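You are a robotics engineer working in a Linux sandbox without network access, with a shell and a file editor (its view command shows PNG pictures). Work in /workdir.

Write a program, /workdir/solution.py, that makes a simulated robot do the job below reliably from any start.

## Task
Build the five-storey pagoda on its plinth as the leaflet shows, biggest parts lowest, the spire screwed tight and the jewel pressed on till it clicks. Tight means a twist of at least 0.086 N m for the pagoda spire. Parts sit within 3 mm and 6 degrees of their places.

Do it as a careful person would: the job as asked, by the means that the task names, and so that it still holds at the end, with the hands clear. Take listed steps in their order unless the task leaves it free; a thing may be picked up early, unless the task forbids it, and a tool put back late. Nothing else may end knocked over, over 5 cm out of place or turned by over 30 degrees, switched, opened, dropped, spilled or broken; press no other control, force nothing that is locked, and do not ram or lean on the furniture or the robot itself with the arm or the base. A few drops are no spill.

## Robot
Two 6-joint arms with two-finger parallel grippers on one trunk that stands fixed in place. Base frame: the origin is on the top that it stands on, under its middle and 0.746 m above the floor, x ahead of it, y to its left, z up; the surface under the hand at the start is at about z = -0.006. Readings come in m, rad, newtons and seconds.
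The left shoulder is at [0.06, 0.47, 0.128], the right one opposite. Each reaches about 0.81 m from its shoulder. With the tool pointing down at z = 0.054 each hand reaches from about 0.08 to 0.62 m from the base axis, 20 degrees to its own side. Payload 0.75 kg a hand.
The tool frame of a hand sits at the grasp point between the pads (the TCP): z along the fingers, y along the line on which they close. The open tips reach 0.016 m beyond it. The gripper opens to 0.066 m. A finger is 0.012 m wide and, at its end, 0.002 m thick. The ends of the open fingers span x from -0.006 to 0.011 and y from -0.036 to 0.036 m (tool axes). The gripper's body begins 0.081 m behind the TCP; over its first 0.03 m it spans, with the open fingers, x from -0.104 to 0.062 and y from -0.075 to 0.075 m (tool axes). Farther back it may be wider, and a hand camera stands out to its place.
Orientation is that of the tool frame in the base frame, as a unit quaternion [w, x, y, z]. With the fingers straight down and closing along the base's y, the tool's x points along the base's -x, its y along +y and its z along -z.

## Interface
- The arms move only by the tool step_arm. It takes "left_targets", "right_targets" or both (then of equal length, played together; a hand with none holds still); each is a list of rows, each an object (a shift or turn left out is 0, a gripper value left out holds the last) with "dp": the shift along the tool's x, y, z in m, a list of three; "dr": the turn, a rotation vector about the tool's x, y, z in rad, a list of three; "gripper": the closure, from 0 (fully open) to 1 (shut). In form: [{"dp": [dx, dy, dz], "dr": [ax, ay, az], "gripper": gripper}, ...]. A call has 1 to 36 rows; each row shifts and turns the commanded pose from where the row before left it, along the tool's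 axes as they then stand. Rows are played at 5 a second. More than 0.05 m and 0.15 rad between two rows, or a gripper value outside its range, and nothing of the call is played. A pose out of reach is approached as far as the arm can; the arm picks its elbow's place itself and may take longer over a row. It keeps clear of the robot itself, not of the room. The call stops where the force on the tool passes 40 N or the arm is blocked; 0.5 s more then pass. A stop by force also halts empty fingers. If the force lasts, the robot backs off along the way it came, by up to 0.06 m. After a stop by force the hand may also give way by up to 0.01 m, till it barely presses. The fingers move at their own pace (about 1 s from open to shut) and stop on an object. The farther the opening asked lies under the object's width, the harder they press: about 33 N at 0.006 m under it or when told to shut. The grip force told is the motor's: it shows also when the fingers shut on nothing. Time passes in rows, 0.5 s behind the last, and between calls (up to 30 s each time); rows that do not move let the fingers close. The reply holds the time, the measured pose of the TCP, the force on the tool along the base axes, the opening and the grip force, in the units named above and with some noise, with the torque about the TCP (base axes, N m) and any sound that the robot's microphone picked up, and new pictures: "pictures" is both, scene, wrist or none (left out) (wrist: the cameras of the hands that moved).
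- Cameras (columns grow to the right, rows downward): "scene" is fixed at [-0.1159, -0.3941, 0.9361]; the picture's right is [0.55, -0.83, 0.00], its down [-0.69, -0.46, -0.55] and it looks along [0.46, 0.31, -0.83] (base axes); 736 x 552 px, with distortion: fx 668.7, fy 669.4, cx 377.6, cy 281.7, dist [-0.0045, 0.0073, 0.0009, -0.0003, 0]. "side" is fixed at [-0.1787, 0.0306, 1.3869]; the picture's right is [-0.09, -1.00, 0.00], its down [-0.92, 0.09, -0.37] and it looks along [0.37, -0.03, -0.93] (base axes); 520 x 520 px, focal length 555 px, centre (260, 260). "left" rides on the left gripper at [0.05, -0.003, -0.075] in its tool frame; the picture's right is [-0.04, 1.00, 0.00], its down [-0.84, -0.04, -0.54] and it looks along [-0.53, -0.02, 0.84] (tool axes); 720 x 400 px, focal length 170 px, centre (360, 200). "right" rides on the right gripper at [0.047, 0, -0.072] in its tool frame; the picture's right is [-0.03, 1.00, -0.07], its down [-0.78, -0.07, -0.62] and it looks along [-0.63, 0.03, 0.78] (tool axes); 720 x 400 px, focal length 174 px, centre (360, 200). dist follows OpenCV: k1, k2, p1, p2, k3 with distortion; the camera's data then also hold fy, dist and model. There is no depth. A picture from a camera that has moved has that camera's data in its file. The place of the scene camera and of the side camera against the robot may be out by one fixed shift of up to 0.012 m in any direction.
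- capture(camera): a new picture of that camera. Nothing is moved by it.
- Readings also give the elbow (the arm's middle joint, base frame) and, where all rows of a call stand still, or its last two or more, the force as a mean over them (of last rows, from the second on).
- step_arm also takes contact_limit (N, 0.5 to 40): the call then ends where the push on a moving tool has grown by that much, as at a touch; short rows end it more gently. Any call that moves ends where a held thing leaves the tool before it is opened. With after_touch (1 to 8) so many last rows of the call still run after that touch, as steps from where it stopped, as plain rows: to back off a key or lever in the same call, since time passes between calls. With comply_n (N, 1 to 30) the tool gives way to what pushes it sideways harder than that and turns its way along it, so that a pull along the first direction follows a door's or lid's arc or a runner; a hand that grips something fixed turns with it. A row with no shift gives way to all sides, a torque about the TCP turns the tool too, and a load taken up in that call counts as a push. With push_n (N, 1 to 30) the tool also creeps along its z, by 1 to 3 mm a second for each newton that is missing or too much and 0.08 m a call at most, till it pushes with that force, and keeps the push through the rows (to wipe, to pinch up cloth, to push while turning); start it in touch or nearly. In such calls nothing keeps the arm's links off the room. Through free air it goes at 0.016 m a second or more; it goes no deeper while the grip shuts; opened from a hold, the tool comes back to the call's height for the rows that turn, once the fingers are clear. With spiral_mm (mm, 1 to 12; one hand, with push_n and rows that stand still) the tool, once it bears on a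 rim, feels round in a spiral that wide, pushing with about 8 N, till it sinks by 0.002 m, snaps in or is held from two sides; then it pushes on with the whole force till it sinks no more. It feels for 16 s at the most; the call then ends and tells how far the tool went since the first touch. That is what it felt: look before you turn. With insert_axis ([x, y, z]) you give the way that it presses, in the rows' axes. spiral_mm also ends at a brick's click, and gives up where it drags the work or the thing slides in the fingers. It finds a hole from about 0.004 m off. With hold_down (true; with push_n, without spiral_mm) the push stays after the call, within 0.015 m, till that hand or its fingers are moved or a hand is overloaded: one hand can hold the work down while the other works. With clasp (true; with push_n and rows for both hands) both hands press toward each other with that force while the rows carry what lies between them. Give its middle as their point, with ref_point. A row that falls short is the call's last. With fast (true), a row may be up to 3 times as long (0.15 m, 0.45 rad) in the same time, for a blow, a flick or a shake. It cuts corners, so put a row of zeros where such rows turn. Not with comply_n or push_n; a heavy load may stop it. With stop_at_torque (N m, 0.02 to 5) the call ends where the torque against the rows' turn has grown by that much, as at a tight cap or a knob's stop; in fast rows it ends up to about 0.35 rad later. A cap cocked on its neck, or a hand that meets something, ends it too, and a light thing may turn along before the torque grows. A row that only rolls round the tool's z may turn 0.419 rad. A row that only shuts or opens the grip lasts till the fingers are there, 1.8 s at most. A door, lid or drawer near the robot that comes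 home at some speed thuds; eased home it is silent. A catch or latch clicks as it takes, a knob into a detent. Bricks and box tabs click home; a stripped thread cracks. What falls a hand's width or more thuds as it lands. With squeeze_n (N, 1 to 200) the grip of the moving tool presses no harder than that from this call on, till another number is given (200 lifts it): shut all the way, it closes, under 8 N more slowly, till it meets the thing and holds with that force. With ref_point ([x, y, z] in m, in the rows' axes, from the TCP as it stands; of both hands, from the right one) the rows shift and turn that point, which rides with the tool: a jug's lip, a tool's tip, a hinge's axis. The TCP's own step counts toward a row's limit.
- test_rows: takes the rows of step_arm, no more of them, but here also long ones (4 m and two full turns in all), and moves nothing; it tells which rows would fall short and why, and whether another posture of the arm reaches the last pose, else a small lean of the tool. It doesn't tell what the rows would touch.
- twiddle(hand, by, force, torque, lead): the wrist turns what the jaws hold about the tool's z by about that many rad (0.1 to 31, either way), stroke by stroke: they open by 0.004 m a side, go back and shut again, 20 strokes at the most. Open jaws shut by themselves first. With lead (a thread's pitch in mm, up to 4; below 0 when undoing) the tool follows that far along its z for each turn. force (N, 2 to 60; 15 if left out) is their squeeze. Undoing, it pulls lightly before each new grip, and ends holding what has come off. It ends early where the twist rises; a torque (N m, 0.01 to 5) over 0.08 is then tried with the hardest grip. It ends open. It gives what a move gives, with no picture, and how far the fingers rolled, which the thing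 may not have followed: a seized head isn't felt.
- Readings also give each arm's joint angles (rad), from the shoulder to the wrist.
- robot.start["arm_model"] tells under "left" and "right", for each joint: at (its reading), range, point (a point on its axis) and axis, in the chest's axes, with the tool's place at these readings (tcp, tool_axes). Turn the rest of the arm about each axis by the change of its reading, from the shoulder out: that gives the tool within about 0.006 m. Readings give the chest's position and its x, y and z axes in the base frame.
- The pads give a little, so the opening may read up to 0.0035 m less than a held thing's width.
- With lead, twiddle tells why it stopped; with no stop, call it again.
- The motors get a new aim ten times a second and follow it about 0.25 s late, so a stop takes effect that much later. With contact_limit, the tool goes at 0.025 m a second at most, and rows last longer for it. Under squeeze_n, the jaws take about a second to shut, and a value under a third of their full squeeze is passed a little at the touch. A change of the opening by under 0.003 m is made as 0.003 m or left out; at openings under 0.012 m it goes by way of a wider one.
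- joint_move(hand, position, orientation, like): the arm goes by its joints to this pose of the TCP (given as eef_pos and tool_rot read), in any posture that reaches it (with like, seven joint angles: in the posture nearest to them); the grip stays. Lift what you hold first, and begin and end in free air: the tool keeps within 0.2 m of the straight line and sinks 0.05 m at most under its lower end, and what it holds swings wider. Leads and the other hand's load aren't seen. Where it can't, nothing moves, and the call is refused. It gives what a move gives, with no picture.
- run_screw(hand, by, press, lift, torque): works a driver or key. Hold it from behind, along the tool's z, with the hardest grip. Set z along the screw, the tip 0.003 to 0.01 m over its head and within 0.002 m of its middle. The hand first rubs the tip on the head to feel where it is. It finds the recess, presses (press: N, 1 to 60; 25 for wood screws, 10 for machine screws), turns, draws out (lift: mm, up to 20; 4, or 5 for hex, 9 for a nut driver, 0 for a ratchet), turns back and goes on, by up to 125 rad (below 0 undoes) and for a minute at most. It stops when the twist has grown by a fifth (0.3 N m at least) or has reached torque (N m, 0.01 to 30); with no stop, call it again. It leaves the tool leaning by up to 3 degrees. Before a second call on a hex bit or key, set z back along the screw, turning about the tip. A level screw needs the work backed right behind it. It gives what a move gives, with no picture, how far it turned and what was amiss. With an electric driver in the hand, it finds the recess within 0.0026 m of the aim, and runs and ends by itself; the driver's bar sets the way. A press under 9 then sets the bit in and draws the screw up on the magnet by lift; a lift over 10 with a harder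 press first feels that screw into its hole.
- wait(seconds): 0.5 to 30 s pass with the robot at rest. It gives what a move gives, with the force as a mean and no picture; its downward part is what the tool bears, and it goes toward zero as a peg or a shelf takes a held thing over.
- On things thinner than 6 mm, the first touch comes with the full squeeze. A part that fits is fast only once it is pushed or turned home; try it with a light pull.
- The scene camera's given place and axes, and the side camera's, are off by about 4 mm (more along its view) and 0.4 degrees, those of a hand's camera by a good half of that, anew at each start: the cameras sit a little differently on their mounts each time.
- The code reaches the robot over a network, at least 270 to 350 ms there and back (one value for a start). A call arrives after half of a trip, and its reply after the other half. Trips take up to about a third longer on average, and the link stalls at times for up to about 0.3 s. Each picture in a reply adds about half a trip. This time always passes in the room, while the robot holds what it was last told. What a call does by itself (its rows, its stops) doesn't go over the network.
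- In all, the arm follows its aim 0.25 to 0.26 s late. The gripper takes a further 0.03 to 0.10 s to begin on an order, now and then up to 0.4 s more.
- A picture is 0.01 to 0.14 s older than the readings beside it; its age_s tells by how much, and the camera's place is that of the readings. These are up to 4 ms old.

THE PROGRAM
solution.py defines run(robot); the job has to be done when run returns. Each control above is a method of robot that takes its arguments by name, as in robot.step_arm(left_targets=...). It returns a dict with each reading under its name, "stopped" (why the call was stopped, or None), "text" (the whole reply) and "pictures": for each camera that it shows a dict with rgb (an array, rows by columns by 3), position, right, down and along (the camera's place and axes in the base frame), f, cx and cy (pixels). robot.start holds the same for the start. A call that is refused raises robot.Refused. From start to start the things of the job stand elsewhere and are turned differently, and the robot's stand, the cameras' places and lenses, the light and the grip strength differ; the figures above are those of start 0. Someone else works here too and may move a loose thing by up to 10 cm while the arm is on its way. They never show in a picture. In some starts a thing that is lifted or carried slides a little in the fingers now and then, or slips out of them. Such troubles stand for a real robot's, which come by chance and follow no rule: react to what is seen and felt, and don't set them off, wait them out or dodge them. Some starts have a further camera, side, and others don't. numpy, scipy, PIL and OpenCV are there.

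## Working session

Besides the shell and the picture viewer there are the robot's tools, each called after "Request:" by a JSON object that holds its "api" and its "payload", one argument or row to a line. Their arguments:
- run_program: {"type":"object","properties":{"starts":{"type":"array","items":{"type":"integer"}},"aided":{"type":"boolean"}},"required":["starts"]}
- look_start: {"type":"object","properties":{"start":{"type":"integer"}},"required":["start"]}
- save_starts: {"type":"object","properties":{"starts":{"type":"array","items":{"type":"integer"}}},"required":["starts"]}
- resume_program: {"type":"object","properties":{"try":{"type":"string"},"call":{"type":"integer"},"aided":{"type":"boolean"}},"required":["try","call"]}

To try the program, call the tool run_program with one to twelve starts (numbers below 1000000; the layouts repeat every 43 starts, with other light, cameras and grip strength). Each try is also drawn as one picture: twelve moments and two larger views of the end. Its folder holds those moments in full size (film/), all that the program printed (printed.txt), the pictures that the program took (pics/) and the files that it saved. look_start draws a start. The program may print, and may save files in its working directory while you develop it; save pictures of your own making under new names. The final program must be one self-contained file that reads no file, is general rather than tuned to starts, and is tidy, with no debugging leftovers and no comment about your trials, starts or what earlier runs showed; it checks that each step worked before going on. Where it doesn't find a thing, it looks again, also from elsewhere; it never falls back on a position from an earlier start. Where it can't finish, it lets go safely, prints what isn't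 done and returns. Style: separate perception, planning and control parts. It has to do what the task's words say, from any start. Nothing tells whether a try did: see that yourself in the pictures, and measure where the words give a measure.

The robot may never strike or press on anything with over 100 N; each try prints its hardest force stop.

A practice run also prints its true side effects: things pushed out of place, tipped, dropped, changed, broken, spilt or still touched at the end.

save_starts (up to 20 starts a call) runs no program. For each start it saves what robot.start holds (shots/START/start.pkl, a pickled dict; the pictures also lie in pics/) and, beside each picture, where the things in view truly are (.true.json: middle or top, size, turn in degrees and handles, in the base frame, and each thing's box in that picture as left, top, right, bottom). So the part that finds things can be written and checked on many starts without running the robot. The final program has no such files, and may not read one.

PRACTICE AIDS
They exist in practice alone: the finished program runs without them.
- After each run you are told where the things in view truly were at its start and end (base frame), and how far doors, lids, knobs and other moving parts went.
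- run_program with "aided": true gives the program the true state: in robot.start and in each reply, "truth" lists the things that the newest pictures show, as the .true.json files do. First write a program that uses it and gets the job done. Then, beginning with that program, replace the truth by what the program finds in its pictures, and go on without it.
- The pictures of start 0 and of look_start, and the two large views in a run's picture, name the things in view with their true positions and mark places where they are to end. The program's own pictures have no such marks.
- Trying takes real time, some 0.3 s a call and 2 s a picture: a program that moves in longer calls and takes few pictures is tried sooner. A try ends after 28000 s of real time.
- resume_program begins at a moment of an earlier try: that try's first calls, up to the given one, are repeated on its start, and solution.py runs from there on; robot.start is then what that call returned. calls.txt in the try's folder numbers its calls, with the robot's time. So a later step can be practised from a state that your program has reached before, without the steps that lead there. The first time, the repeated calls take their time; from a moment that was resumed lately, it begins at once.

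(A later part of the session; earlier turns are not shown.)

```bash
cd /workdir && cat src/60_job.py; cat dev/harness.py dev/ed.py
```

```text
# ======================================================================================================
# The job: finding the parts
# ======================================================================================================

FAR, NEAR = 0.29, 0.14  # distances of the camera for a sweep and for a close look


def nearest_hand(place):
    return HANDS[int(place[1] < 0)]


class Scout:
    """Takes the cameras to where they find what is asked for."""

    LOOKOUTS = np.array(box((0.06, 0.2, 0.34, 0.48), (-0.48, -0.3, -0.1, 0.1, 0.3, 0.48), (0,)))
    STANDS = np.array(box(np.arange(0.3, 0.72, 0.012), np.arange(-0.3, 0.3, 0.02), np.arange(-30, 31, 4) * DEG))

    def __init__(self, body):
        self.body, self.estimate = body, body.estimate
        self.votes = np.zeros(len(self.STANDS))

    def glance(self, hand, *how, **more):
        """A view that may be out of the arm's reach; then it gives None."""
        try:
            return self.body.view(hand, *how, **more)
        except Setback:
            return None

    def survey(self):
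        """Finds the plinth, the leaflet, the boards and the parts, and learns the arms' errors on the way."""
        for hand in sorted(HANDS, key=lambda hand: -self.estimate.tool(hand)[2, 3]):
            self.body.park(hand)
        for hand, side in zip(HANDS, (1, -1)):
            self.calibrate(hand, side)
            for ahead in 0.08, 0.24, 0.38, 0.5:
                sight = self.glance(hand, [ahead, 0.28 * side, 0], FAR, side * max(0, 0.45 - ahead) * 3, 0)
                if sight:
                    self.note_leaflet(sight)
                    sight.take_stock()
                    for part in SPIRE, JEWEL:
                        if part not in self.estimate.values and (part is SPIRE or SPIRE in self.estimate.values):
                            sight.search([part])
                    sight.map_boards()
        for part in PARTS:
            if part not in self.estimate.values:
                self.find(part)

    def calibrate(self, hand, side):
        """Looks at the plinth from several sides. Its grey stone also tells the camera's colour cast."""
        body, estimate = self.body, self.estimate
        for ahead, across in box((0.28, 0.18, 0.38), (0.08, -0.03, 0.2)):
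            sight = self.glance(hand, [ahead, across * side, 0], FAR, side * 50 * DEG)
            if sight:
                sight.fit_fingers()
                sight.search([PLINTH])
                if PLINTH in sight.seen:
                    break
        else:
            raise Setback("the plinth was not found")
        cast = STONE_COLOUR / np.median(sight.colours_of(STONE), 0)
        body.gains[hand] = body.gains[hand] * cast / cast.mean() ** 0.6
        warmths = [[body.table_warmths[hand]]]
        for aside, tilt, distance in (50 * side, 15, 0.22), (0, 40, 0.26), (-50 * side, 15, 0.22):
            sight = self.glance(hand, estimate.middle(PLINTH), distance, aside * DEG, tilt * DEG)
            if sight:
                sight.fit_fingers()
                sight.search([PLINTH])
                self.votes += sight.leaflet_votes(self.STANDS)
                warmths.append(sight.table_warmths())
        body.table_warmths[hand] = np.median(np.concatenate(warmths))

    def note_leaflet(self, sight):
        self.votes += sight.leaflet_votes(self.STANDS)
        x, y, yaw = self.STANDS[self.votes.argmax()]
        self.estimate.fixtures["leaflet"] = LEAFLET, frame(turn(Z * yaw), [x, y, self.estimate.table])

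    def find(self, part):
        """Looks for a loose part where it was last and then all over the table, closely at whatever may be it."""
        estimate, examined = self.estimate, np.zeros((0, 3))
        last = estimate.middle(part) * [1, 1, 0] if part in estimate.values else np.mean(
            [estimate.middle(other) for other in estimate.known() if other.kind != "roof"], 0) * [0.7, 1, 0]
        estimate.forget(part)
        for place in [last, *sorted(self.LOOKOUTS, key=lambda place: norm(place - last))]:
            sight = self.glance(nearest_hand(place), place, FAR)
            if not sight:
                continue
            sight.take_stock()
            for spot in [] if part in sight.seen else sight.spots(part)[:3]:
                if part not in estimate.values and (norm(examined - spot, axis=1) > 0.03).all():
                    examined = np.vstack([examined, spot])
                    self.examine(part, spot)
            if part in estimate.values:
                return
        raise Setback(f"the {part.name} was not found")

    def examine(self, part, spot):
        """Recognises a part afresh from close by, and takes a second view from another side."""
        self.estimate.forget(part)
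        hand, distance, sightings = nearest_hand(spot), NEAR + 0.8 * part.shape.radius, 0
        for aside, tilt in np.array([(50, 25), (-50, 25), (0, 0)]) * DEG:
            sight = self.glance(hand, spot, distance, aside, tilt, focus=[part])
            if sight:
                sight.search([part])
                sight.map_boards()
                sightings += part in sight.seen
                if sightings != 1:
                    return

    def study(self, part):
        """Makes sure of a loose part's pose before a grip is chosen."""
        if part in self.estimate.values:
            last = self.estimate.pose(part)
            self.examine(part, [*self.estimate.middle(part)[:2], self.estimate.table + 0.01])
            if part in self.estimate.values:
                return
            self.estimate.locate(part, last)
        self.find(part)

    def check_tower(self, hand):
        """Finds the top of the tower again. Parts that are no longer on it count as loose."""
        estimate = self.estimate
        for aside in np.array([0, 50, -50]) * DEG:
            top = estimate.tower[-1]
            sight = self.body.view(hand, estimate.middle(top), NEAR if top.round else 0.2, aside, 20 * DEG, [top])
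            sight.search([part for part in estimate.tower if not part.round][-1:], estimate.tower)
            if top in sight.seen:
                return
        while len(estimate.tower) > 1 and estimate.tower[-1] not in sight.seen:
            estimate.tower.pop()
            sight.search(estimate.tower[-1:], estimate.tower)


# ======================================================================================================
# The job: building
# ======================================================================================================

class Stacker:
    """Takes a part from where it lies and puts it on the tower."""

    ASIDES = [np.zeros(3)] * 2 + [turn(Z * way * DEG) @ X * 1.3 * MM for way in (0, 180, 90, 270)]

    def __init__(self, body, scout):
        self.body, self.scout, self.estimate = body, scout, body.estimate
        self.lay = np.eye(4)  # how the part in the hand lay before

    def add(self, part, attempt):
        if attempt or part.round:
            self.scout.study(part)
        pick = Planner(self.estimate, part, attempt).pick()
        if pick is None:
            raise Setback(f"the fingers can't get at the {part.name}")
        self.take(part, pick, wary=attempt < 2)
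        if pick.interim is None:
            self.put_on(part, pick.hand, attempt)
        else:
            self.lay_down(part, pick.hand, pick.interim)

    def take(self, part, pick, wary):
        body, estimate, arm = self.body, self.estimate, self.body.arms[pick.hand]

        def goal(back=0.0):
            return stance(estimate, part) @ pick.grip @ shift(-back * Z)

        def check(strictly):
            sight = body.look(pick.hand, [part])
            if strictly:
                sight.take_stock()
            if (strictly and part not in sight.seen) or norm(untwist(inverse(planned) @ goal()) * TWIST_LEVERS) > 0.03:
                raise Setback(f"the {part.name} is not where it was")

        planned = goal()
        arm.open_to(opening(estimate, part))
        body.bring(pick.hand, goal() @ STAND_OFF)
        check(True)
        arm.glide(goal(0.015), 0.01)
        arm.settle(goal(0.015), leeway(1.5, 3, 1, 1), tries=2)
        check(wary)
        arm.glide(shift(2 * MM * Z) @ goal(), 0.004)
        arm.settle(goal(), leeway(1, 1, 1.2, 1.5), PAD_MIDDLE)
        self.lay = stance(estimate, part)
        along_pads = untwist(inverse(arm.tool) @ goal()) * [1, 0, 1, 0, 1, 0]
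        arm.open_to(0)
        if abs(arm.gap + 1.1 * MM - part.hold_width * estimate.scale) > (3 if part.round else 1.8) * MM:
            raise Setback(f"the fingers shut to {arm.gap / MM:.0f} mm, which doesn't suit the {part.name}")
        estimate.attach(part, pick.hand, twist(along_pads) @ inverse(pick.grip), spread([0.7, 0.3, 0.7], [1, 1.5, 0.7]))
        arm.glide(shift(0.05 * Z) @ arm.tool, 0.008)
        body.look(pick.hand, [part])

    def put_on(self, part, hand, attempt):
        body, estimate, arm = self.body, self.estimate, self.body.arms[hand]
        top = estimate.tower[-1]

        def goal(height=0.0, aside=0.0):
            return shift(Z * height + aside) @ estimate.seat(yaw) @ inverse(estimate.values[part])

        for _ in range(2):
            cost, yaw = Planner(estimate, part, attempt).seat(hand, inverse(estimate.values[part]))
            if cost == np.inf or estimate.tower[-1] is not top:
                raise Setback(f"the {part.name} can't go on the tower as it stands")
            peg = peg_height(estimate)
            clear_of_view = -unit(goal()[:3, 0] * [1, 1, 0]) * (0 if part.round else part.width / 2 + 0.01)
            stops = (goal(peg + 0.02, clear_of_view * share) for share in (1, 0.5))
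            around = Surroundings(estimate, hand, HANDS)
            body.bring(hand, next((stop for stop in stops if around.effort([stop], arm.gap) < 2), goal(peg + 0.02)))
            if set(estimate.tower[-2:]) & set(body.look(hand, [part, top]).seen):
                break
            self.scout.check_tower(hand)
        for aside in self.ASIDES:
            arm.glide(goal(peg + 0.012), 0.01)
            arm.glide(goal(peg + 0.005), 0.004)
            arm.settle(goal(peg + 0.004), leeway(1, 2, 0.6, 0.6), estimate.values[part])
            body.look(hand, [part])
            arm.settle(goal(peg + 0.002, aside), leeway(0.5, 1.5, 0.9, 0.9), estimate.values[part])
            left = arm.lower(goal(0, aside), estimate.values[part], peg - 0.004, 0.002)
            if left < peg - 0.004:
                left = arm.lower(goal(0, aside), estimate.values[part], part.proud + 0.8 * MM, 0.005)
            if left < part.proud + 2.2 * MM:
                break
            estimate.shake_tower()
        else:
            arm.glide(goal(peg + 0.02), 0.006)
            raise Setback(f"the {part.name} didn't go on")
        self.let_go(part, hand)
        estimate.shake_tower()
        self.confirm(part, hand, yaw)

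    def confirm(self, part, hand, yaw):
        """Counts a part to the tower once a picture shows it on its seat."""
        estimate, seat = self.estimate, self.estimate.seat(yaw)
        seen = part in self.body.look(hand, [part]).seen or any(
            part in self.body.view(hand, seat[:3, 3], NEAR + part.height, aside * DEG, 25 * DEG, [part]).seen
            for aside in (30, -30))
        off = inverse(estimate.seat(yaw)) @ estimate.pose(part)
        if (not seen or norm(apply(off, part.shape.middle)[:2]) > 2.5 * MM
                or abs(off[2, 3] - part.proud) > 3 * MM):
            raise Setback(f"the {part.name} doesn't sit on the tower")
        estimate.stack(part, inverse(estimate.pose(estimate.tower[-1])) @ estimate.seat(yaw) @ shift(Z * part.proud),
                       spread([0.3, 0.3, 1 if part.round else 0.3], 0.5))

    def let_go(self, part, hand):
        arm = self.body.arms[hand]
        self.estimate.release(part, spread(1, 1.5))
        arm.open_to(arm.gap + (0.022 if part.round else 0.016))
        arm.glide(arm.tool @ STAND_OFF, 0.008)

    def lay_down(self, part, hand, pose):
        arm, in_hand = self.body.arms[hand], self.estimate.values[part]
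        goal = pose @ inverse(in_hand)
        self.body.bring(hand, shift(0.05 * Z) @ goal)
        arm.glide(shift(0.008 * Z) @ goal, 0.008)
        arm.lower(goal, in_hand, -0.004, 0.0025)
        self.let_go(part, hand)

    def free_hands(self):
        """After a setback: lays down what a hand holds, or else opens it and draws it back."""
        for hand, arm in self.body.arms.items():
            part = self.estimate.held_by(hand)
            if part:
                places = Planner(self.estimate, part).resting_places(hand, inverse(self.estimate.values[part]), self.lay)
                self.lay_down(part, hand, next(places, self.lay))
            elif hand == self.body.working:
                arm.open_to(arm.gap + 0.016)
                arm.glide(arm.tool @ STAND_OFF, 0.01)


class Finisher:
    """Screws the spire tight, squares the tower up again and presses the jewel home."""

    SNUG_TORQUE, TIGHT_TORQUE = 0.06, 0.11  # N m
    HARDEST_PRESS = 33  # N

    def __init__(self, body):
        self.body, self.estimate = body, body.estimate
        self.tight = self.square = self.clicked = False

    def straddle(self, attempt):
        """Brings open fingers round the spire from the side."""
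        estimate, strokes = self.estimate, Planner(self.estimate, SPIRE, attempt).strokes()
        if strokes is None:
            raise Setback("no hand can turn the spire where it stands")
        arm = self.body.arms[strokes.hand]
        arm.open_to(0.048)
        self.body.bring(strokes.hand, self.beside(strokes))
        if SPIRE not in self.body.look(strokes.hand, [SPIRE]).seen:
            raise Setback("the spire is not where it was")
        arm.glide(screwing_pose(estimate, strokes.middle, strokes.tilt), 0.012)
        return strokes

    def beside(self, strokes):
        return (shift(turn(Z * strokes.middle) @ [-0.045, 0, 0.01])
                @ screwing_pose(self.estimate, strokes.middle, strokes.tilt))

    def swing(self, strokes, to, **options):
        """Swings the tool round the spire's axis to the heading `to`."""
        arm, estimate = self.body.arms[strokes.hand], self.estimate
        now = strokes.middle + wrap(heading(arm.tool[:, 1]) - np.pi / 2 - strokes.middle)
        path = [estimate.joints_for(strokes.hand, screwing_pose(estimate, yaw, strokes.tilt))
                for yaw in np.linspace(now, to, int(abs(to - now) / (5 * DEG)) + 2)[1:]]
        return arm.follow([joints for joints in path if joints is not None], 0.04, **options)

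    def stroke(self, strokes, first, last, torque):
        """Grips the spire, turns it and lets go. Tells whether the torque ended the turn."""
        arm = self.body.arms[strokes.hand]
        self.swing(strokes, first)
        arm.settle(shift(MM * Z) @ screwing_pose(self.estimate, first, strokes.tilt), leeway(1.5, 2, 2, 5), PAD_MIDDLE, 2)
        arm.open_to(0)
        if abs(arm.gap - SPIRE.hold_width) > 4 * MM:
            raise Setback("the fingers missed the spire")
        reply = self.swing(strokes, last, free=False, stop_at_torque=torque)
        arm.open_to(0.045)
        return bool(reply["stopped"])

    def withdraw(self, strokes):
        self.swing(strokes, strokes.middle)
        self.body.arms[strokes.hand].glide(self.beside(strokes), 0.015)

    def tighten(self, attempt):
        """Long strokes run the spire down. Once it is snug, short ones tighten it, so that it can't roll far
        in the fingers if they slip."""
        estimate, strokes = self.estimate, self.straddle(attempt)
        firm_stops = short_strokes = 0
        for count in range(int(8 * 360 * DEG / (strokes.first - strokes.last)) + 6):
            if short_strokes:
                stopped = self.stroke(strokes, strokes.middle + 17 * DEG, strokes.middle - 17 * DEG, self.TIGHT_TORQUE)
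                firm_stops, short_strokes = firm_stops + stopped, 2 if stopped else short_strokes - 1
            else:
                short_strokes = 2 * self.stroke(strokes, strokes.first, strokes.last, self.SNUG_TORQUE)
                firm_stops *= bool(short_strokes)
            if firm_stops == 2:
                self.tight = True
                break
            if short_strokes or count % 4 == 0:
                self.watch(strokes.hand, -8 * DEG if count == 0 else None)
        self.withdraw(strokes)

    def watch(self, hand, winding=None):
        """Looks at the tower after a stroke, expecting its top roof to be wound by some angle."""
        if winding is None:
            self.estimate.shake_tower()
        else:
            self.estimate.wind_tower(winding)
        self.estimate.loosen(SPIRE, spread([0, 0, 0.7], 0))
        self.body.look(hand)

    def square_up(self, attempt):
        """Screwing winds the storeys round within their play; a turn back by the spire lines them up again."""
        estimate, strokes = self.estimate, self.straddle(attempt)
        self.watch(strokes.hand)
        for _ in range(3):
            windings = [estimate.winding(roof) for roof in ROOFS]
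            self.square = np.abs(windings).max() < 3.5 * DEG
            if self.square:
                break
            back = np.clip(-windings[-1] - 0.3 * windings[1], -15 * DEG, 15 * DEG)
            self.stroke(strokes, strokes.middle - back / 2, strokes.middle + back / 2, self.SNUG_TORQUE)
            self.watch(strokes.hand, 0.0)
        self.withdraw(strokes)

    def press_jewel(self, attempt):
        body, estimate = self.body, self.estimate
        cost, hand, yaw = Planner(estimate, JEWEL, attempt).press()
        if cost == np.inf:
            raise Setback("no hand can press on the jewel where it stands")
        arm = body.arms[hand]

        def goal(height=0.0):
            return shift(height * Z) @ pressing_pose(estimate, yaw)

        arm.open_to(0.04)
        body.bring(hand, goal(0.02) @ shift(-0.03 * Z))
        if not {SPIRE, JEWEL} & set(body.look(hand, [SPIRE]).seen):
            raise Setback("the spire is not where it was")
        arm.open_to(0)
        arm.glide(goal(0.012), 0.008)
        arm.settle(goal(0.006), leeway(0.8, 2, 1.5, 1.5), PRESS_POINT, 4)
        arm.sounds = ""
        arm.lower(goal(), PRESS_POINT, -0.006, 0.002)
        for _ in range(16):
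            self.clicked = "snap" in arm.sounds or "click" in arm.sounds
            if self.clicked or arm.lift > self.HARDEST_PRESS or arm.miss(goal(), PRESS_POINT)[2] > 0.006:
                break
            arm.press(goal(), PRESS_POINT, 3)
        arm.glide(goal(0.015), 0.004, free=False)
        arm.glide(arm.tool @ STAND_OFF, 0.015)
        arm.open_to(FULL_GAP)


class Job:
    """Works through the leaflet's steps, trying each again after a setback."""

    TRIES = 7

    def __init__(self, robot):
        self.body = Body(robot)
        self.scout, self.finisher = Scout(self.body), Finisher(self.body)
        self.stacker = Stacker(self.body, self.scout)
        self.surveyed = False

    def survey(self, _):
        self.scout.survey()
        self.surveyed = True

    def open_steps(self):
        tower, finisher = self.body.estimate.tower, self.finisher
        adding = [(part in tower, f"put the {part.name} on", functools.partial(self.stacker.add, part))
                  for part in PARTS[1:]]
        steps = [(self.surveyed, "find the parts", self.survey), *adding[:-1],
                 (finisher.tight, "screw the spire tight", finisher.tighten),
                 (finisher.square, "square the storeys up", finisher.square_up), adding[-1],
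                 (finisher.clicked, "press the jewel till it clicks", finisher.press_jewel)]
        return [(name, action) for done, name, action in steps if not done]

    def attempt(self, name, action, *arguments):
        try:
            action(*arguments)
        except Setback as setback:
            print(f"Trying to {name}: {setback}.")
            return False
        return True

    def work(self):
        tries = Counter()
        while self.open_steps() and tries[self.open_steps()[0][0]] < self.TRIES:
            name, action = self.open_steps()[0]
            if not self.attempt(name, action, tries[name]):
                self.attempt("free the hands", self.stacker.free_hands)
            tries[name] += 1
        if self.body.working:
            self.attempt("clear the hands", self.body.park, self.body.working)
        left = [name for name, _ in self.open_steps()]
        print("Not done: " + "; ".join(left) + "." if left else "The pagoda is built.")


def run(robot):
    Job(robot).work()
from rig import *
import gzip,traceback,resource
PX=[None]
def say(*a):
    px=PX[0]; print(' ',*a,file=px.f,flush=True); print(px.n,*a,file=open('say.txt','a'))
def err(E,p):
    T=PX[0].T
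    if tname(p) not in T or p not in E.values: return ''
    t=T[tname(p)]; return '%s%s %.0f/%d'%(short(p),((E.middle(p)-t['centre'])*1000).round(1),angle(E.pose(p)[:3,2],Z)/DEG,t['tilt'])
def wrapm(cls,name,after=None,before=None):
    f=getattr(cls,name)
    def g(s,*a,**k):
        if before: before(s,*a,**k)
        r=f(s,*a,**k)
        if after: after(s,r,*a,**k)
        return r
    g.__name__=name; setattr(cls,name,g)
def seen(S): return ' '.join('%s:%d/%d'%(short(p),q*10,c) for p,(q,c) in S.seen.items())
def pre_follow(S,focus=()):
    pic=S.picture; px=PX[0]
    with gzip.open('v%03d.pk'%px.n,'wb',1) as f:
        shot=dict(px.last['pictures'][S.hand]); g=pic.rgb.reshape(-1,3).sum(0,dtype=float)/shot['rgb'].reshape(-1,3).sum(0); shot['rgb']=cv2.imencode('.png',shot['rgb'])[1]
        pickle.dump((S.estimate,S.hand,shot,g,pic.table_warmth,focus),f)
def post_follow(S,r,focus=()): say('look',S.hand[0],seen(S),'|',*[err(S.estimate,p)+('' if p in S.seen else ' UNSEEN') for p in focus])
wrapm(Sight,'follow_all',post_follow,pre_follow)
wrapm(Sight,'search',lambda S,r,parts,doubted=(): say('search',*[err(S.estimate,p) or short(p) for p in parts if p in S.seen],'| not',*[short(p) for p in parts if p not in S.seen]))
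wrapm(Arm,'settle',lambda A,r,goal,al,carried=np.eye(4),tries=5: say('settle',(A.miss(goal,carried)*1000).round(1),'b %.1f'%A.bearing))
wrapm(Arm,'lower',lambda A,r,goal,carried,*a: say('lower',(A.miss(goal,carried)*1000).round(1),'b %.1f'%A.bearing))
wrapm(Arm,'press',lambda A,r,goal,carried,*a: say('press',(A.miss(goal,carried)*1000).round(1),A.lift,A.sounds))
wrapm(Planner,'pick',lambda P,k: say('pick',k and (round(k.cost,1),k.hand,round(np.arctan2(-k.grip[2,0],-k.grip[2,2])/DEG),k.interim is not None)))
wrapm(Planner,'strokes',lambda P,k: say('strokes',k and (k.hand,np.array(k[1:])/DEG)))
wrapm(Stacker,'take',lambda s,r,part,pick,**k: say('held',(untwist(s.estimate.values[part]@pick.grip)*1000).round(1),'gap',round((s.estimate.gaps[pick.hand]-part.hold_width*s.estimate.scale)*1000,1)))
def tw(E):
    T=PX[0].T; return np.round([E.winding(p)/DEG for p in ROOFS]),[round(wrap(T[tname(p)]['yaw']-T['pagoda plinth']['yaw'],90)) for p in ROOFS if T],T and (T['pagoda plinth']['yaw'],T['pagoda spire']['yaw'],T['pagoda spire']['foot_top_z']),'h %.1f'%((E.pose(SPIRE)[2,3]-E.pose(ROOFS[4])[2,3]-ROOFS[4].seat*E.scale)*1000)
wrapm(Finisher,'stroke',lambda s,r,k,a,b,t: say('stroke',round((a-b)/DEG),t,r))
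wrapm(Finisher,'watch',lambda s,r,*a: say('watch',*tw(s.estimate)))
def post_survey(s,r):
    E=s.estimate; say('scale %.3f'%E.scale,s.body.gains,s.body.table_warmths,*[err(E,p)+';' for p in PARTS]); L=E.fixtures['leaflet'][1]; say('leaflet',apply(L,X*.096),heading(L[:,0])/DEG-90,PX[0].T.get('pagoda leaflet'))
wrapm(Scout,'survey',post_survey)
def pre_attempt(s,name,action,*a):
    say('STEP',name,*a,'t',PX[0].__dict__.get('last',{}).get('time_s')); pickle.dump((PX[0],(s,)),gzip.open('c%03d.ck'%PX[0].n,'wb',1))
    if STOP[0] and STOP[0] in name: raise KeyboardInterrupt
wrapm(Job,'attempt',None,pre_attempt)
STOP=[None]
def lprint(*a): say('PRINT',*a); print(PX[0].n,*[str(x)[-70:] for x in a])
lib.print=lprint
def go(robot,ck=None,stop=None):
    STOP[0]=stop; t0=time.time()
    if ck:
        px,(job,)=pickle.load(gzip.open('/workdir/runs/'+ck+'.ck')); n,T=px.n,px.T; px.__init__(robot); px.n=n; px.T={**T,**px.T}; PX[0]=px
    else: PX[0]=px=Proxy(robot); job=Job(px)
    try: job.work()
    except KeyboardInterrupt: pass
    except Exception: say(traceback.format_exc()); print(traceback.format_exc()[-300:])
    print(px.n,'calls %.0f min cpu %.0f s %d MB'%((time.time()-t0)/60,time.process_time(),resource.getrusage(0).ru_maxrss/1000))
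import glob
def ed(key,*pairs):
    f=glob.glob('/workdir/src/%s*.py'%key)[0]; s=open(f).read()
    for a,b in zip(pairs[::2],pairs[1::2]):
        assert s.count(a)==1,(key,s.count(a),a); s=s.replace(a,b)
    open(f,'w').write(s)
def span(key,a,b,new):
    "replace from a up to (not including) b"
    f=glob.glob('/workdir/src/%s*.py'%key)[0]; s=open(f).read(); assert s.count(a)==1,(key,s.count(a),a); i=s.index(a); j=s.index(b,i+1) if b else len(s)
    open(f,'w').write(s[:i]+new+s[j:])
```

```bash
cd /workdir && cat dev/rig.py dev/pk.py dev/show.py dev/feas2.py; nproc; free -g; df -h /workdir | tail -1
```

```text
import sys,os,pickle,time; sys.path[:0]=['/workdir/dev']
from du import *
class Proxy:
    "counts calls, keeps truth"
    def __init__(s,robot): s.r=robot; s.start=robot.start; s.Refused=robot.Refused; s.n=0; s.T={t['name']:t for t in robot.start.get('truth',[])}; s.f=open('trace.txt','a')
    def __getstate__(s): return dict(n=s.n,T=s.T)
    def __setstate__(s,d): s.__dict__.update(d)
    def __getattr__(s,k):
        if k.startswith('_') or k=='r': raise AttributeError(k)
        def f(**kw):
            t0=time.time(); r=getattr(s.r,k)(**kw); t1=time.time(); tt='[%.1f+%.1f]'%(t0-s.__dict__.get('t',t0),t1-t0); s.t=t1; s.n+=1; s.T.update({t['name']:t for t in r.get('truth',[])}); s.last=r
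            ex={a:b for a,b in r.items() if not a.startswith(('left_','right_','chest')) and 'joints allow' not in a and a not in ('text','truth','pictures','time_s') and b is not None}
            h=kw.get('hand') or ('left' if 'left_targets' in kw else 'right')
            print(s.n,tt,r.get('time_s'),k[:4],h[0],len(kw.get(h+'_targets',[])),{a:b for a,b in kw.items() if 'targets' not in a},*[r.get(h+x) for x in ('_eef_pos','_ft_force','_wrist_torque','_finger_gap','_grip_force')],ex,file=s.f,flush=True); s.ex=ex
            return r
        return f
def keep(name,px,*obj): pickle.dump((px,obj),open(name+'.ck','wb')); print('CK',name,px.n)
def restore(path,robot):
    px,obj=pickle.load(open('/workdir/runs/'+path+'.ck','rb')); n,T=px.n,px.T; px.__init__(robot); px.n=n; px.T={**T,**px.T}; return (px,*obj)
from du import *
import gzip
def pk(run,n):
    E,h,shot,g,w,focus=pickle.load(gzip.open(glob.glob('/workdir/runs/%s/v%03d.pk'%(run,n))[0])); shot['rgb']=cv2.imdecode(shot['rgb'],1)
    return Sight(E,h,Picture(shot,g,w)),focus
from pk import *
ims=[]
for a in sys.argv[1:]:
    if 'start' in a: run=a; continue
    n=int(a); S,f=pk(run,n); S.follow_all(f); im=draw(S.picture,S.things(),1); cv2.putText(im,run[9:]+':'+str(n),(4,14),0,.5,(255,255,0)); ims.append(im[:300])
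save('s.png',grid(ims,2))
from feas import *
for i in map(int,sys.argv[1:]):
    E=world(i); out=[]
    for p in PARTS[1:]:
        if p.round and E.pose(p)[2,2]<.8:
            m=E.middle(p); sl=angle(E.pose(p)[:3,2],Z); r=''
            for a in range(0,360,15):
                E.values[p]=frame(turn(Z*a*DEG)@turn(Y*sl),m)@shift(-p.shape.middle*E.scale); k=Planner(E,p).pick()
                r+='X' if k is None else 'R' if k.interim is not None else str(min(9,int(k.cost)))
            out.append(r)
        E.stack(p,shift(Z*E.tower[-1].seat*E.scale),spread(.1,.1))
    print(i,*out,flush=True)
2
               total        used        free      shared  buff/cache   available
Mem:               3           0           3           0           0           3
Swap:              0           0           0
/dev/vda        252G  5.1G   77G   7% /
```

```bash
cd /workdir && awk '/STEP put the spire/{f=1} f' runs/033_start2/say.txt | cut -c1-200 | grep -v settle | head -120
```

```text
365 STEP put the spire on 0 t 814.6
368 look r  |  UNSEEN
368 search sp[-8.2  3.7 -1.8] 92/94 | not
371 look r sp:10/7 pl:9/6 st0:7/1 | sp[-4.9  0.7  2. ] 93/94
371 search sp[-4.9  0.7  2. ] 93/94 | not
371 pick (np.float64(2.1), 'right', -45, False)
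375 look r sp:9/2 pl:6/3 ro0:8/2 st0:10/0 | sp[-4.9  1.2  3.1] 93/94
375 search | not
377 look r sp:9/0 | sp[-4.9  1.1  3.1] 93/94
377 search | not
382 look r sp:8/2 | sp[-4.4  0.7  3.2] 93/94
382 held [ 0.2 -0.3 -0.1 -0.8 -5.  -7.4] gap -0.3
385 look r ro4:9/7 sp:9/1 | sp[-10.1   0.1   2.6] 1/2 ro4[-9.9  1.2  1.4] 0/0
392 look r ro4:9/2 sp:8/1 | sp[-11.    0.2   2.2] 0/1
396 lower [-0.   0.1 -6.7 -4.7  2.6 -0.1] b -1.0
399 lower [  0.5  -0.2  -3.3 -11.3  10.2  -4.8] b 2.5
402 look r ro4:9/2 sp:9/0 | sp[-11.1   1.2   2.7] 1/0
402 STEP screw the spire tight 0 t 907.0
402 strokes ('left', array([  30.  ,   -7.17,  -72.17, -137.17]))
407 look l ro4:6/14 ro3:10/1 ro2:10/0 ro1:9/0 ro0:9/0 pl:10/5 sp:9/1 | sp[-8.3  1.9  1.8] 0/0
413 stroke 130 0.06 False
414 look l ro4:8/4 ro3:9/2 sp:8/1 |
414 watch [-1. -2. -2. -3. -5.] [0, -1, 0, -2, -4] (147.0, 71.0, [0.219, 0.289]) h 2.3
418 stroke 130 0.06 True
419 look l ro4:8/0 ro3:9/0 ro2:10/1 ro1:10/0 sp:8/0 ro0:9/0 |
419 watch [-1. -2. -2. -3. -6.] [-1, -2, -1, -3, -6] (147.0, -6.0, [0.219, 0.289]) h 2.1
423 stroke 34 0.11 False
424 look l ro4:8/2 ro3:9/0 ro2:10/0 ro1:10/0 sp:8/0 ro0:9/1 |
424 watch [-1. -3. -3. -5. -8.] [-1, -3, -4, -6, -8] (147.0, -39.0, [0.219, 0.289]) h 1.8
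428 stroke 34 0.11 False
432 stroke 130 0.06 False
433 look l ro4:8/0 ro3:10/1 sp:7/0 |
433 watch [-1. -3. -4. -6. -9.] [-1, -4, -4, -6, -9] (147.0, 158.0, [0.219, 0.288]) h 1.7
437 stroke 130 0.06 False
441 stroke 130 0.06 False
445 stroke 130 0.06 False
449 stroke 130 0.06 True
450 look l ro4:8/0 ro3:9/1 ro2:9/0 ro1:9/0 sp:8/1 ro0:10/0 |
450 watch [-1. -4. -4. -7. -9.] [-2, -4, -5, -7, -10] (147.0, 51.0, [0.218, 0.287]) h 1.0
455 stroke 34 0.11 False
456 look l ro4:8/0 ro3:8/0 ro2:10/0 ro1:10/0 sp:7/0 ro0:10/0 |
456 watch [-1. -4. -4. -7. -9.] [-2, -4, -5, -7, -10] (147.0, 17.0, [0.218, 0.287]) h 0.7
460 stroke 34 0.11 False
464 stroke 130 0.06 False
468 stroke 130 0.06 False
469 look l ro4:8/0 ro3:10/1 sp:8/0 |
469 watch [ -1.  -4.  -4.  -7. -10.] [-2, -4, -5, -7, -10] (147.0, 84.0, [0.217, 0.287]) h 0.3
473 stroke 130 0.06 True
474 look l ro4:8/0 ro3:9/0 ro2:9/0 ro1:10/0 sp:7/0 ro0:10/0 |
474 watch [-1. -4. -4. -7. -9.] [-2, -4, -5, -7, -10] (147.0, 1.0, [0.217, 0.287]) h -0.2
479 stroke 34 0.11 False
480 look l ro4:8/4 ro3:8/15 ro2:10/2 ro1:10/0 sp:7/1 ro0:10/0 |
480 watch [-1. -4. -5. -6. -6.] [-2, -5, -6, -7, -6] (147.0, -20.0, [0.217, 0.287]) h -0.5
484 stroke 34 0.11 True
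485 look l ro4:8/0 ro3:10/9 ro2:10/3 ro1:9/4 sp:8/0 ro0:10/0 |
485 watch [-1. -4. -3. -5. -7.] [-2, -5, -3, -5, -8] (147.0, -25.0, [0.217, 0.287]) h -0.0
490 stroke 34 0.11 False
491 look l ro4:8/1 ro3:9/2 ro2:10/0 ro1:10/0 sp:7/1 ro0:10/0 |
491 watch [-1. -4. -3. -5. -5.] [-2, -5, -3, -5, -5] (147.0, -27.0, [0.217, 0.287]) h -0.2
495 stroke 34 0.11 True
497 STEP square the storeys up 0 t 1223.2
497 strokes ('left', array([  30.  ,   -6.53,  -71.53, -136.53]))
500 look l ro4:8/13 ro3:10/15 ro2:10/7 ro1:10/1 ro0:9/1 pl:9/3 sp:9/2 | sp[-6.4  3.4  1.2] 0/0
502 look l ro4:8/0 ro3:10/0 ro2:10/0 ro1:10/1 sp:8/0 ro0:9/0 |
502 watch [-2. -5. -5. -8. -8.] [-2, -5, -5, -8, -8] (147.0, -29.0, [0.217, 0.287]) h 0.1
506 stroke -9 0.06 False
507 look l ro4:8/0 ro3:10/4 ro2:9/4 sp:9/0 ro0:10/0 |
507 watch [-1. -2. -3. -1.  2.] [-2, -4, -4, -2, 1] (147.0, -20.0, [0.217, 0.287]) h 0.2
509 STEP put the jewel on 0 t 1247.0
512 look r pl:6/24 ro1:10/3 |  UNSEEN
512 search je[-5.9  4.1 -2.6] 100/90 | not
515 look r je:9/2 | je[-3.4  1.8  1.1] 92/90
515 search je[-3.4  1.8  1.1] 92/90 | not
515 pick (np.float64(2.9), 'right', -90, False)
518 look r pl:8/4 je:9/2 | je[-3.9  1.7  1.6] 89/90
518 search | not
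520 look r pl:9/14 je:10/1 | je[-3.9  1.8  1.8] 91/90
520 search | not
525 look r pl:8/0 je:10/2 | je[-5.3  1.6  1.4] 90/90
525 held [ 0.5 -0.3 -0.9 10.4 -1.3 -1.9] gap -1.1
528 look r ro4:7/7 sp:9/1 je:6/4 | je[-7.1  2.   0.4] 0/1 sp[-7.5  2.3  0.6] 0/0
531 look r ro4:7/2 sp:9/1 | je[-7.3  2.2  0.7] 0/0 UNSEEN
535 lower [-0.1  0.6 -1.6 -1.5 -2.6  3.5] b -1.7
535 lower [-0.1  0.6 -1.6 -1.5 -2.6  3.5] b -1.7
538 look r ro4:7/0 ro3:10/0 ro0:9/0 pl:7/1 sp:8/0 je:7/1 | je[-6.8  1.2  0.2] 0/0
538 STEP press the jewel till it clicks 0 t 1327.5
542 look l ro4:9/10 ro0:9/0 pl:9/1 sp:9/1 je:9/3 | sp[-8.2  1.7  0.9] 0/0
549 lower [ 0.5  0.5 -0.9 13.6 -2.5  3.2] b 2.7
550 press [ 0.4  0.2 -0.6  6.1 -9.8  0.3] 8.2 
551 press [ 0.4 -0.1  0.5 -0.3 -9.9  0.1] 10.9 snap
554 STEP clear the hands left t 1363.6
555 PRINT The pagoda is built.
```

```bash
cd /workdir && awk '/STEP screw the spire/{f=1} f' runs/033_start18/say.txt | cut -c1-160 | grep -v -e settle -e look | head -90; grep -n "out of reach" runs/033_start18/trace.txt | cut -c1-330
```

```text
430 STEP screw the spire tight 0 t 968.7
430 strokes ('left', array([  30.  ,   -0.32,  -65.32, -130.32]))
441 stroke 130 0.06 False
442 watch [-1. -2. -3. -3. -6.] [-1, -1, -1, -3, -6] (-18.0, -135.0, [0.221, 0.288]) h 1.5
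446 stroke 130 0.06 False
450 stroke 130 0.06 False
454 stroke 130 0.06 False
458 stroke 130 0.06 False
459 watch [-1. -3. -4. -5. -8.] [-2, -3, -4, -6, -9] (-18.0, 70.0, [0.219, 0.287]) h 1.0
463 stroke 130 0.06 False
467 stroke 130 0.06 False
471 stroke 130 0.06 False
475 stroke 130 0.06 False
476 watch [-1. -3. -4. -6. -6.] [-3, -5, -5, -7, -6] (-18.0, -74.0, [0.219, 0.287]) h 0.2
480 stroke 130 0.06 True
481 watch [-2. -3. -5. -7. -7.] [-3, -5, -5, -8, -9] (-18.0, -84.0, [0.219, 0.287]) h -0.2
486 stroke 34 0.11 True
487 watch [-2. -3. -5. -7. -8.] [-3, -5, -6, -8, -8] (-18.0, -84.0, [0.219, 0.287]) h -0.0
492 stroke 34 0.11 False
493 watch [-2. -3. -5. -5. -7.] [-3, -5, -6, -6, -8] (-18.0, -84.0, [0.219, 0.287]) h -0.2
497 stroke 34 0.11 False
498 watch [-2. -3. -5. -5. -5.] [-3, -5, -6, -6, -5] (-18.0, -82.0, [0.219, 0.287]) h -0.1
504 stroke 130 0.06 False
509 stroke 130 0.06 True
510 watch [-2. -3. -5. -5. -5.] [-3, -5, -2, -5, -6] (-18.0, -91.0, [0.219, 0.287]) h 0.0
516 stroke 34 0.11 False
517 watch [-2. -3. -5. -8. -9.] [-3, -5, -6, -10, -10] (-18.0, -96.0, [0.219, 0.287]) h -0.2
521 stroke 34 0.11 False
522 watch [-2. -3. -5. -8. -9.] [-3, -5, -6, -9, -10] (-18.0, -96.0, [0.219, 0.287]) h -0.3
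528 stroke 130 0.06 True
529 watch [-2. -3. -5. -8. -9.] [-3, -5, -6, -9, -10] (-18.0, -96.0, [0.219, 0.287]) h -0.3
534 stroke 34 0.11 True
535 watch [-2. -3. -5. -8. -9.] [-3, -5, -6, -9, -10] (-18.0, -96.0, [0.219, 0.287]) h -0.1
540 stroke 34 0.11 False
541 watch [-2. -3. -5. -9. -9.] [-3, -5, -6, -10, -10] (-18.0, -96.0, [0.219, 0.287]) h -0.1
545 stroke 34 0.11 True
547 STEP square the storeys up 0 t 1330.3
547 strokes ('left', array([  30.  ,   -0.54,  -65.54, -130.54]))
552 watch [ -3.  -5.  -6. -10. -11.] [-3, -5, -6, -10, -11] (-18.0, -97.0, [0.219, 0.287]) h 0.0
557 stroke -12 0.06 False
558 watch [-1. -2. -4. -3.  1.] [-2, -4, -5, -5, 0] (-18.0, -86.0, [0.219, 0.287]) h 0.1
563 stroke 0 0.06 False
564 watch [-1. -2. -3. -2.  2.] [-2, -4, -5, -5, 0] (-18.0, -86.0, [0.219, 0.287]) h 0.1
566 STEP put the jewel on 0 t 1364.2
569 search je[-1.5  1.3 -1.8] 96/90 | not
572 search je[-0.7  0.1 -0.3] 90/90 | not
572 pick (np.float64(2.8), 'right', -60, False)
576 search | not
580 search | not
587 PRINT Trying to put the jewel on: the fingers shut to 0 mm, which doesn't suit the jewel.
587 STEP free the hands t 1423.0
589 STEP put the jewel on 1 t 1427.9
591 search je[-1.4  1.2 -1.2] 95/90 | not
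594 search je[-0.8  0.3 -0. ] 90/90 | not
594 pick (np.float64(3.0), 'right', -75, False)
598 search | not
600 search | not
605 held [-0.4 -0.   1.1  1.7  3.5 -0. ] gap -0.8
623 lower [  0.2   0.7  -2.8 -19.   12.3  10.8] b 1.9
626 STEP press the jewel till it clicks 0 t 1513.5
639 lower [-0.1  0.7 -0.8 10.4 11.1 -4.6] b 1.8
640 press [ 0.1  1.1 -0.5  0.7 12.8  1.7] 8.5 
641 press [ 0.1  0.2  0.  -1.8  5.2  1.1] 12.0 
642 press [-0.7 -0.1  0.3 -2.4 -0.9  1.4] 13.6 
643 press [-0.6 -0.1  0.3  2.8 -3.9 -0.7] 15.5 
644 press [-0.3 -0.3  0.3  0.3 -2.9 -0.7] 15.9 
645 press [-0.5 -0.4  0.5 -1.4  0.2 -0.1] 22.1 
646 press [-0.3 -0.4  0.7  2.  -0.2 -0.9] 24.5 
647 press [ 0.2 -0.4  0.7 -2.   1.5  0.1] 24.9 
648 press [ 0.2 -0.4  0.7 -4.6  2.4  1.1] 26.0 snap
651 STEP clear the hands left t 1562.9
653 PRINT The pagoda is built.
927:582 [0.0+0.6] 1417.3 step r 2 {} [0.147, -0.3057, 0.0273] [0.0, -0.5, 1.7] [0.0, 0.06, 0.03] 0.0241 0.0 {'right hand out of reach, approached as far as the arm can': "row 1 (row 1: the arm would meet the robot's body; short by 0.01 m and 0.0 rad)"}
928:583 [0.0+0.6] 1418.3 step r 2 {} [0.147, -0.3057, 0.0273] [-0.1, 0.0, 1.3] [0.01, 0.05, -0.01] 0.0241 0.1 {'right hand out of reach, approached as far as the arm can': "row 1 (row 1: the arm would meet the robot's body; short by 0.012 m and 0.0 rad)"}
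929:584 [0.0+0.7] 1419.4 step r 2 {} [0.147, -0.3057, 0.0273] [1.1, -0.6, 1.2] [0.03, 0.08, -0.02] 0.0241 0.0 {'right hand out of reach, approached as far as the arm can': "row 1 (row 1: the arm would meet the robot's body; short by 0.011 m and 0.0 rad)"}
930:585 [0.0+0.7] 1420.5 step r 2 {} [0.147, -0.3057, 0.0273] [-0.3, -0.6, 2.2] [0.0, 0.11, 0.02] 0.0241 0.1 {'right hand out of reach, approached as far as the arm can': "row 1 (row 1: the arm would meet the robot's body; short by 0.013 m and 0.0 rad)"}
931:586 [0.0+0.7] 1421.5 step r 2 {} [0.147, -0.3057, 0.0273] [-0.3, -0.1, 1.6] [0.02, 0.06, 0.04] 0.0241 0.1 {'right hand out of reach, approached as far as the arm can': "row 1 (row 1: the arm would meet the robot's body; short by 0.011 m and 0.0 rad)"}
```

```bash
cd /workdir && grep stop_at_torque runs/033_start2/trace.txt | cut -c1-260; grep stop_at_torque runs/033_start18/trace.txt | cut -c1-200
```

```text
412 [0.0+52.4] 946.6 step l 30 {'stop_at_torque': 0.06} [0.1907, 0.0766, 0.2576] [0.0, 1.3, -0.2] [-0.05, -0.03, 0.01] 0.0166 33.3 {}
417 [0.0+33.8] 965.0 step l 30 {'stop_at_torque': 0.06} [0.1861, 0.0775, 0.2562] [-0.4, -2.5, 3.4] [-0.02, 0.02, -0.03] 0.017 32.5 {'stopped': 'stopped in row 18 (left hand): the torque grew by the amount asked; the commanded pose is now the measured one', 'st
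422 [0.0+21.0] 976.1 step l 13 {'stop_at_torque': 0.11} [0.1874, 0.0777, 0.2563] [-1.7, 1.0, -2.0] [-0.09, -0.1, 0.02] 0.0166 33.0 {}
427 [0.0+20.2] 987.4 step l 13 {'stop_at_torque': 0.11} [0.1875, 0.0774, 0.2562] [-1.0, 3.1, -2.0] [-0.06, -0.08, 0.05] 0.0166 32.7 {}
431 [0.0+57.3] 1005.9 step l 30 {'stop_at_torque': 0.06} [0.1911, 0.0749, 0.2553] [-0.7, 0.7, -0.9] [0.01, 0.01, -0.01] 0.017 32.9 {}
436 [0.0+58.6] 1027.5 step l 30 {'stop_at_torque': 0.06} [0.1912, 0.0756, 0.2547] [-1.7, 3.7, -3.2] [-0.09, -0.03, 0.09] 0.0166 32.7 {}
440 [0.0+66.1] 1049.4 step l 30 {'stop_at_torque': 0.06} [0.1911, 0.0763, 0.2553] [-1.7, 1.9, -2.5] [0.03, -0.03, 0.0] 0.017 32.9 {}
444 [0.0+61.0] 1071.2 step l 30 {'stop_at_torque': 0.06} [0.1905, 0.0762, 0.2556] [-2.6, 2.2, -1.8] [-0.1, -0.09, 0.07] 0.017 33.0 {}
448 [0.0+31.7] 1087.1 step l 30 {'stop_at_torque': 0.06} [0.1874, 0.0773, 0.2561] [0.2, -1.0, 1.8] [0.09, -0.01, -0.02] 0.0166 32.9 {'stopped': 'stopped in row 19 (left hand): the torque grew by the amount asked; the commanded pose is now the measured one', 's
454 [0.0+19.3] 1099.6 step l 13 {'stop_at_torque': 0.11} [0.1872, 0.0783, 0.2558] [-0.5, 1.2, -2.7] [-0.1, -0.06, 0.07] 0.0166 33.1 {}
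459 [0.0+19.5] 1110.8 step l 13 {'stop_at_torque': 0.11} [0.1871, 0.0788, 0.2553] [-1.7, 1.8, -1.8] [-0.07, -0.13, 0.07] 0.0166 32.8 {}
463 [0.0+55.0] 1129.0 step l 30 {'stop_at_torque': 0.06} [0.1904, 0.0762, 0.2547] [-2.5, 2.7, -2.0] [-0.06, -0.12, 0.06] 0.0166 33.1 {}
467 [0.0+41.9] 1145.8 step l 30 {'stop_at_torque': 0.06} [0.1905, 0.0754, 0.2546] [-2.8, 3.0, -1.1] [-0.1, -0.07, 0.11] 0.0166 33.1 {}
472 [0.0+50.4] 1165.0 step l 30 {'stop_at_torque': 0.06} [0.1892, 0.077, 0.2549] [1.0, -0.8, 0.8] [0.07, 0.06, 0.0] 0.017 33.2 {'stopped': 'stopped in row 20 (left hand): the torque grew by the amount asked; the commanded pose is now the measured one', 'stoppe
478 [0.0+42.4] 1180.6 step l 14 {'stop_at_torque': 0.11} [0.1884, 0.0782, 0.2545] [-0.2, 1.8, -0.8] [-0.02, -0.01, 0.21] 0.017 33.4 {}
483 [0.0+19.1] 1191.9 step l 13 {'stop_at_torque': 0.11} [0.1878, 0.0773, 0.2536] [0.5, 0.0, 1.7] [0.11, 0.03, 0.1] 0.0166 33.1 {'stopped': 'stopped in row 10 (left hand): the torque grew by the amount asked; the commanded pose is now the measured one', 'stopp
489 [0.0+33.1] 1205.9 step l 13 {'stop_at_torque': 0.11} [0.1883, 0.0784, 0.2551] [-2.7, 3.8, -1.0] [-0.01, -0.06, 0.29] 0.0166 33.2 {}
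494 [0.0+20.0] 1217.1 step l 13 {'stop_at_torque': 0.11} [0.186, 0.0771, 0.2527] [-0.1, 1.3, 2.0] [0.02, 0.01, 0.03] 0.017 33.2 {'stopped': 'stopped in row 6 (left hand): the torque grew by the amount asked; the commanded pose is now the measured one', 'stoppe
505 [0.0+21.1] 1239.2 step l 7 {'stop_at_torque': 0.06} [0.1837, 0.0766, 0.2545] [-0.2, 2.0, 0.3] [-0.01, 0.01, -0.07] 0.0166 33.0 {}
440 [0.0+46.9] 1005.4 step l 30 {'stop_at_torque': 0.06} [0.2568, 0.045, 0.2586] [-1.7, 3.1, 0.4] [-0.02, -0.08, 0.07] 0.0161 28.1 {}
445 [0.0+42.0] 1024.7 step l 30 {'stop_at_torque': 0.06} [0.2569, 0.0453, 0.2558] [-2.9, 3.0, -0.1] [-0.08, -0.02, 0.06] 0.0162 27.8 {}
449 [0.0+45.4] 1043.7 step l 30 {'stop_at_torque': 0.06} [0.2568, 0.0448, 0.256] [-2.3, 3.1, 0.5] [-0.1, -0.1, 0.06] 0.0163 28.3 {}
453 [0.0+42.1] 1061.0 step l 30 {'stop_at_torque': 0.06} [0.2568, 0.0457, 0.2556] [-3.9, 2.5, -0.3] [-0.04, -0.08, 0.1] 0.0165 28.0 {}
457 [0.0+56.3] 1081.0 step l 30 {'stop_at_torque': 0.06} [0.2569, 0.0448, 0.2555] [-2.8, 2.5, 0.8] [-0.08, -0.05, 0.05] 0.0162 28.1 {}
462 [0.0+36.2] 1099.5 step l 30 {'stop_at_torque': 0.06} [0.256, 0.0463, 0.2549] [-2.4, 3.4, 0.1] [-0.08, -0.03, 0.05] 0.0161 28.2 {}
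466 [0.0+44.0] 1118.0 step l 30 {'stop_at_torque': 0.06} [0.2574, 0.0458, 0.2552] [-2.5, 2.5, 0.0] [-0.06, -0.05, 0.07] 0.0163 27.6 {}
470 [0.0+42.0] 1137.0 step l 30 {'stop_at_torque': 0.06} [0.2571, 0.0461, 0.2551] [-2.1, 2.3, -0.1] [-0.06, -0.11, 0.06] 0.0161 27.5 {}
474 [0.0+65.0] 1158.4 step l 30 {'stop_at_torque': 0.06} [0.2577, 0.0468, 0.2545] [-2.7, 2.5, 0.0] [-0.07, -0.05, 0.16] 0.0162 28.6 {}
479 [0.0+19.0] 1172.9 step l 30 {'stop_at_torque': 0.06} [0.2548, 0.0464, 0.2572] [-0.8, 1.9, -1.5] [-0.15, -0.01, 0.08] 0.0163 28.0 {'stopped': 'stopped in row 8 (left hand): the torque grew by the a
485 [0.0+14.0] 1184.0 step l 13 {'stop_at_torque': 0.11} [0.2552, 0.045, 0.2542] [0.7, 1.3, -0.5] [-0.13, -0.06, 0.05] 0.0165 28.1 {'stopped': 'stopped in row 5 (left hand): the torque grew by the amo
491 [0.0+37.4] 1196.9 step l 13 {'stop_at_torque': 0.11} [0.2553, 0.0451, 0.2553] [-1.1, 2.5, -0.7] [-0.05, -0.09, 0.2] 0.0162 27.9 {}
496 [0.0+32.2] 1209.5 step l 13 {'stop_at_torque': 0.11} [0.2557, 0.0457, 0.2553] [-1.3, 1.6, -1.1] [-0.02, -0.08, 0.22] 0.0162 28.5 {}
503 [0.0+56.0] 1230.6 step l 30 {'stop_at_torque': 0.06} [0.2593, 0.0483, 0.255] [-2.4, 2.9, -0.4] [0.0, -0.08, 0.22] 0.0161 28.0 {}
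508 [0.0+34.6] 1246.7 step l 30 {'stop_at_torque': 0.06} [0.254, 0.0477, 0.2566] [-0.9, 1.3, 0.0] [-0.14, 0.0, 0.11] 0.0163 27.8 {'stopped': 'stopped in row 11 (left hand): the torque grew by the amou
515 [0.0+29.9] 1260.9 step l 13 {'stop_at_torque': 0.11} [0.2546, 0.0451, 0.2549] [-1.8, 2.5, 0.0] [-0.06, -0.08, 0.08] 0.0163 27.9 {}
520 [0.0+31.4] 1273.6 step l 13 {'stop_at_torque': 0.11} [0.2552, 0.0455, 0.2547] [-1.2, 2.9, 0.5] [-0.02, -0.05, 0.12] 0.0163 28.2 {}
527 [0.0+11.4] 1287.5 step l 30 {'stop_at_torque': 0.06} [0.2529, 0.0452, 0.2594] [-0.9, 2.3, 0.3] [-0.12, 0.01, 0.0] 0.0162 28.3 {'stopped': 'stopped in row 3 (left hand): the torque grew by the amou
533 [0.0+14.8] 1299.5 step l 13 {'stop_at_torque': 0.11} [0.2547, 0.0452, 0.2546] [-0.6, 2.4, -0.6] [-0.16, 0.02, 0.05] 0.0163 28.3 {'stopped': 'stopped in row 6 (left hand): the torque grew by the am
539 [0.0+33.1] 1312.5 step l 13 {'stop_at_torque': 0.11} [0.2549, 0.0452, 0.2563] [-1.4, 2.9, 1.8] [-0.04, -0.08, 0.1] 0.0162 27.9 {}
544 [0.0+25.2] 1324.5 step l 13 {'stop_at_torque': 0.11} [0.2541, 0.0451, 0.2549] [-0.2, 1.7, -1.0] [-0.16, 0.03, 0.07] 0.0162 28.0 {'stopped': 'stopped in row 8 (left hand): the torque grew by the am
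556 [0.0+20.6] 1348.0 step l 8 {'stop_at_torque': 0.06} [0.2537, 0.0442, 0.2578] [-1.8, 2.7, 1.0] [-0.01, -0.07, -0.04] 0.0162 28.2 {}
562 [0.0+8.6] 1357.3 step l 2 {'stop_at_torque': 0.06} [0.2542, 0.0448, 0.2565] [1.0, -0.4, 3.2] [0.1, 0.05, -0.01] 0.0161 28.0 {}
```

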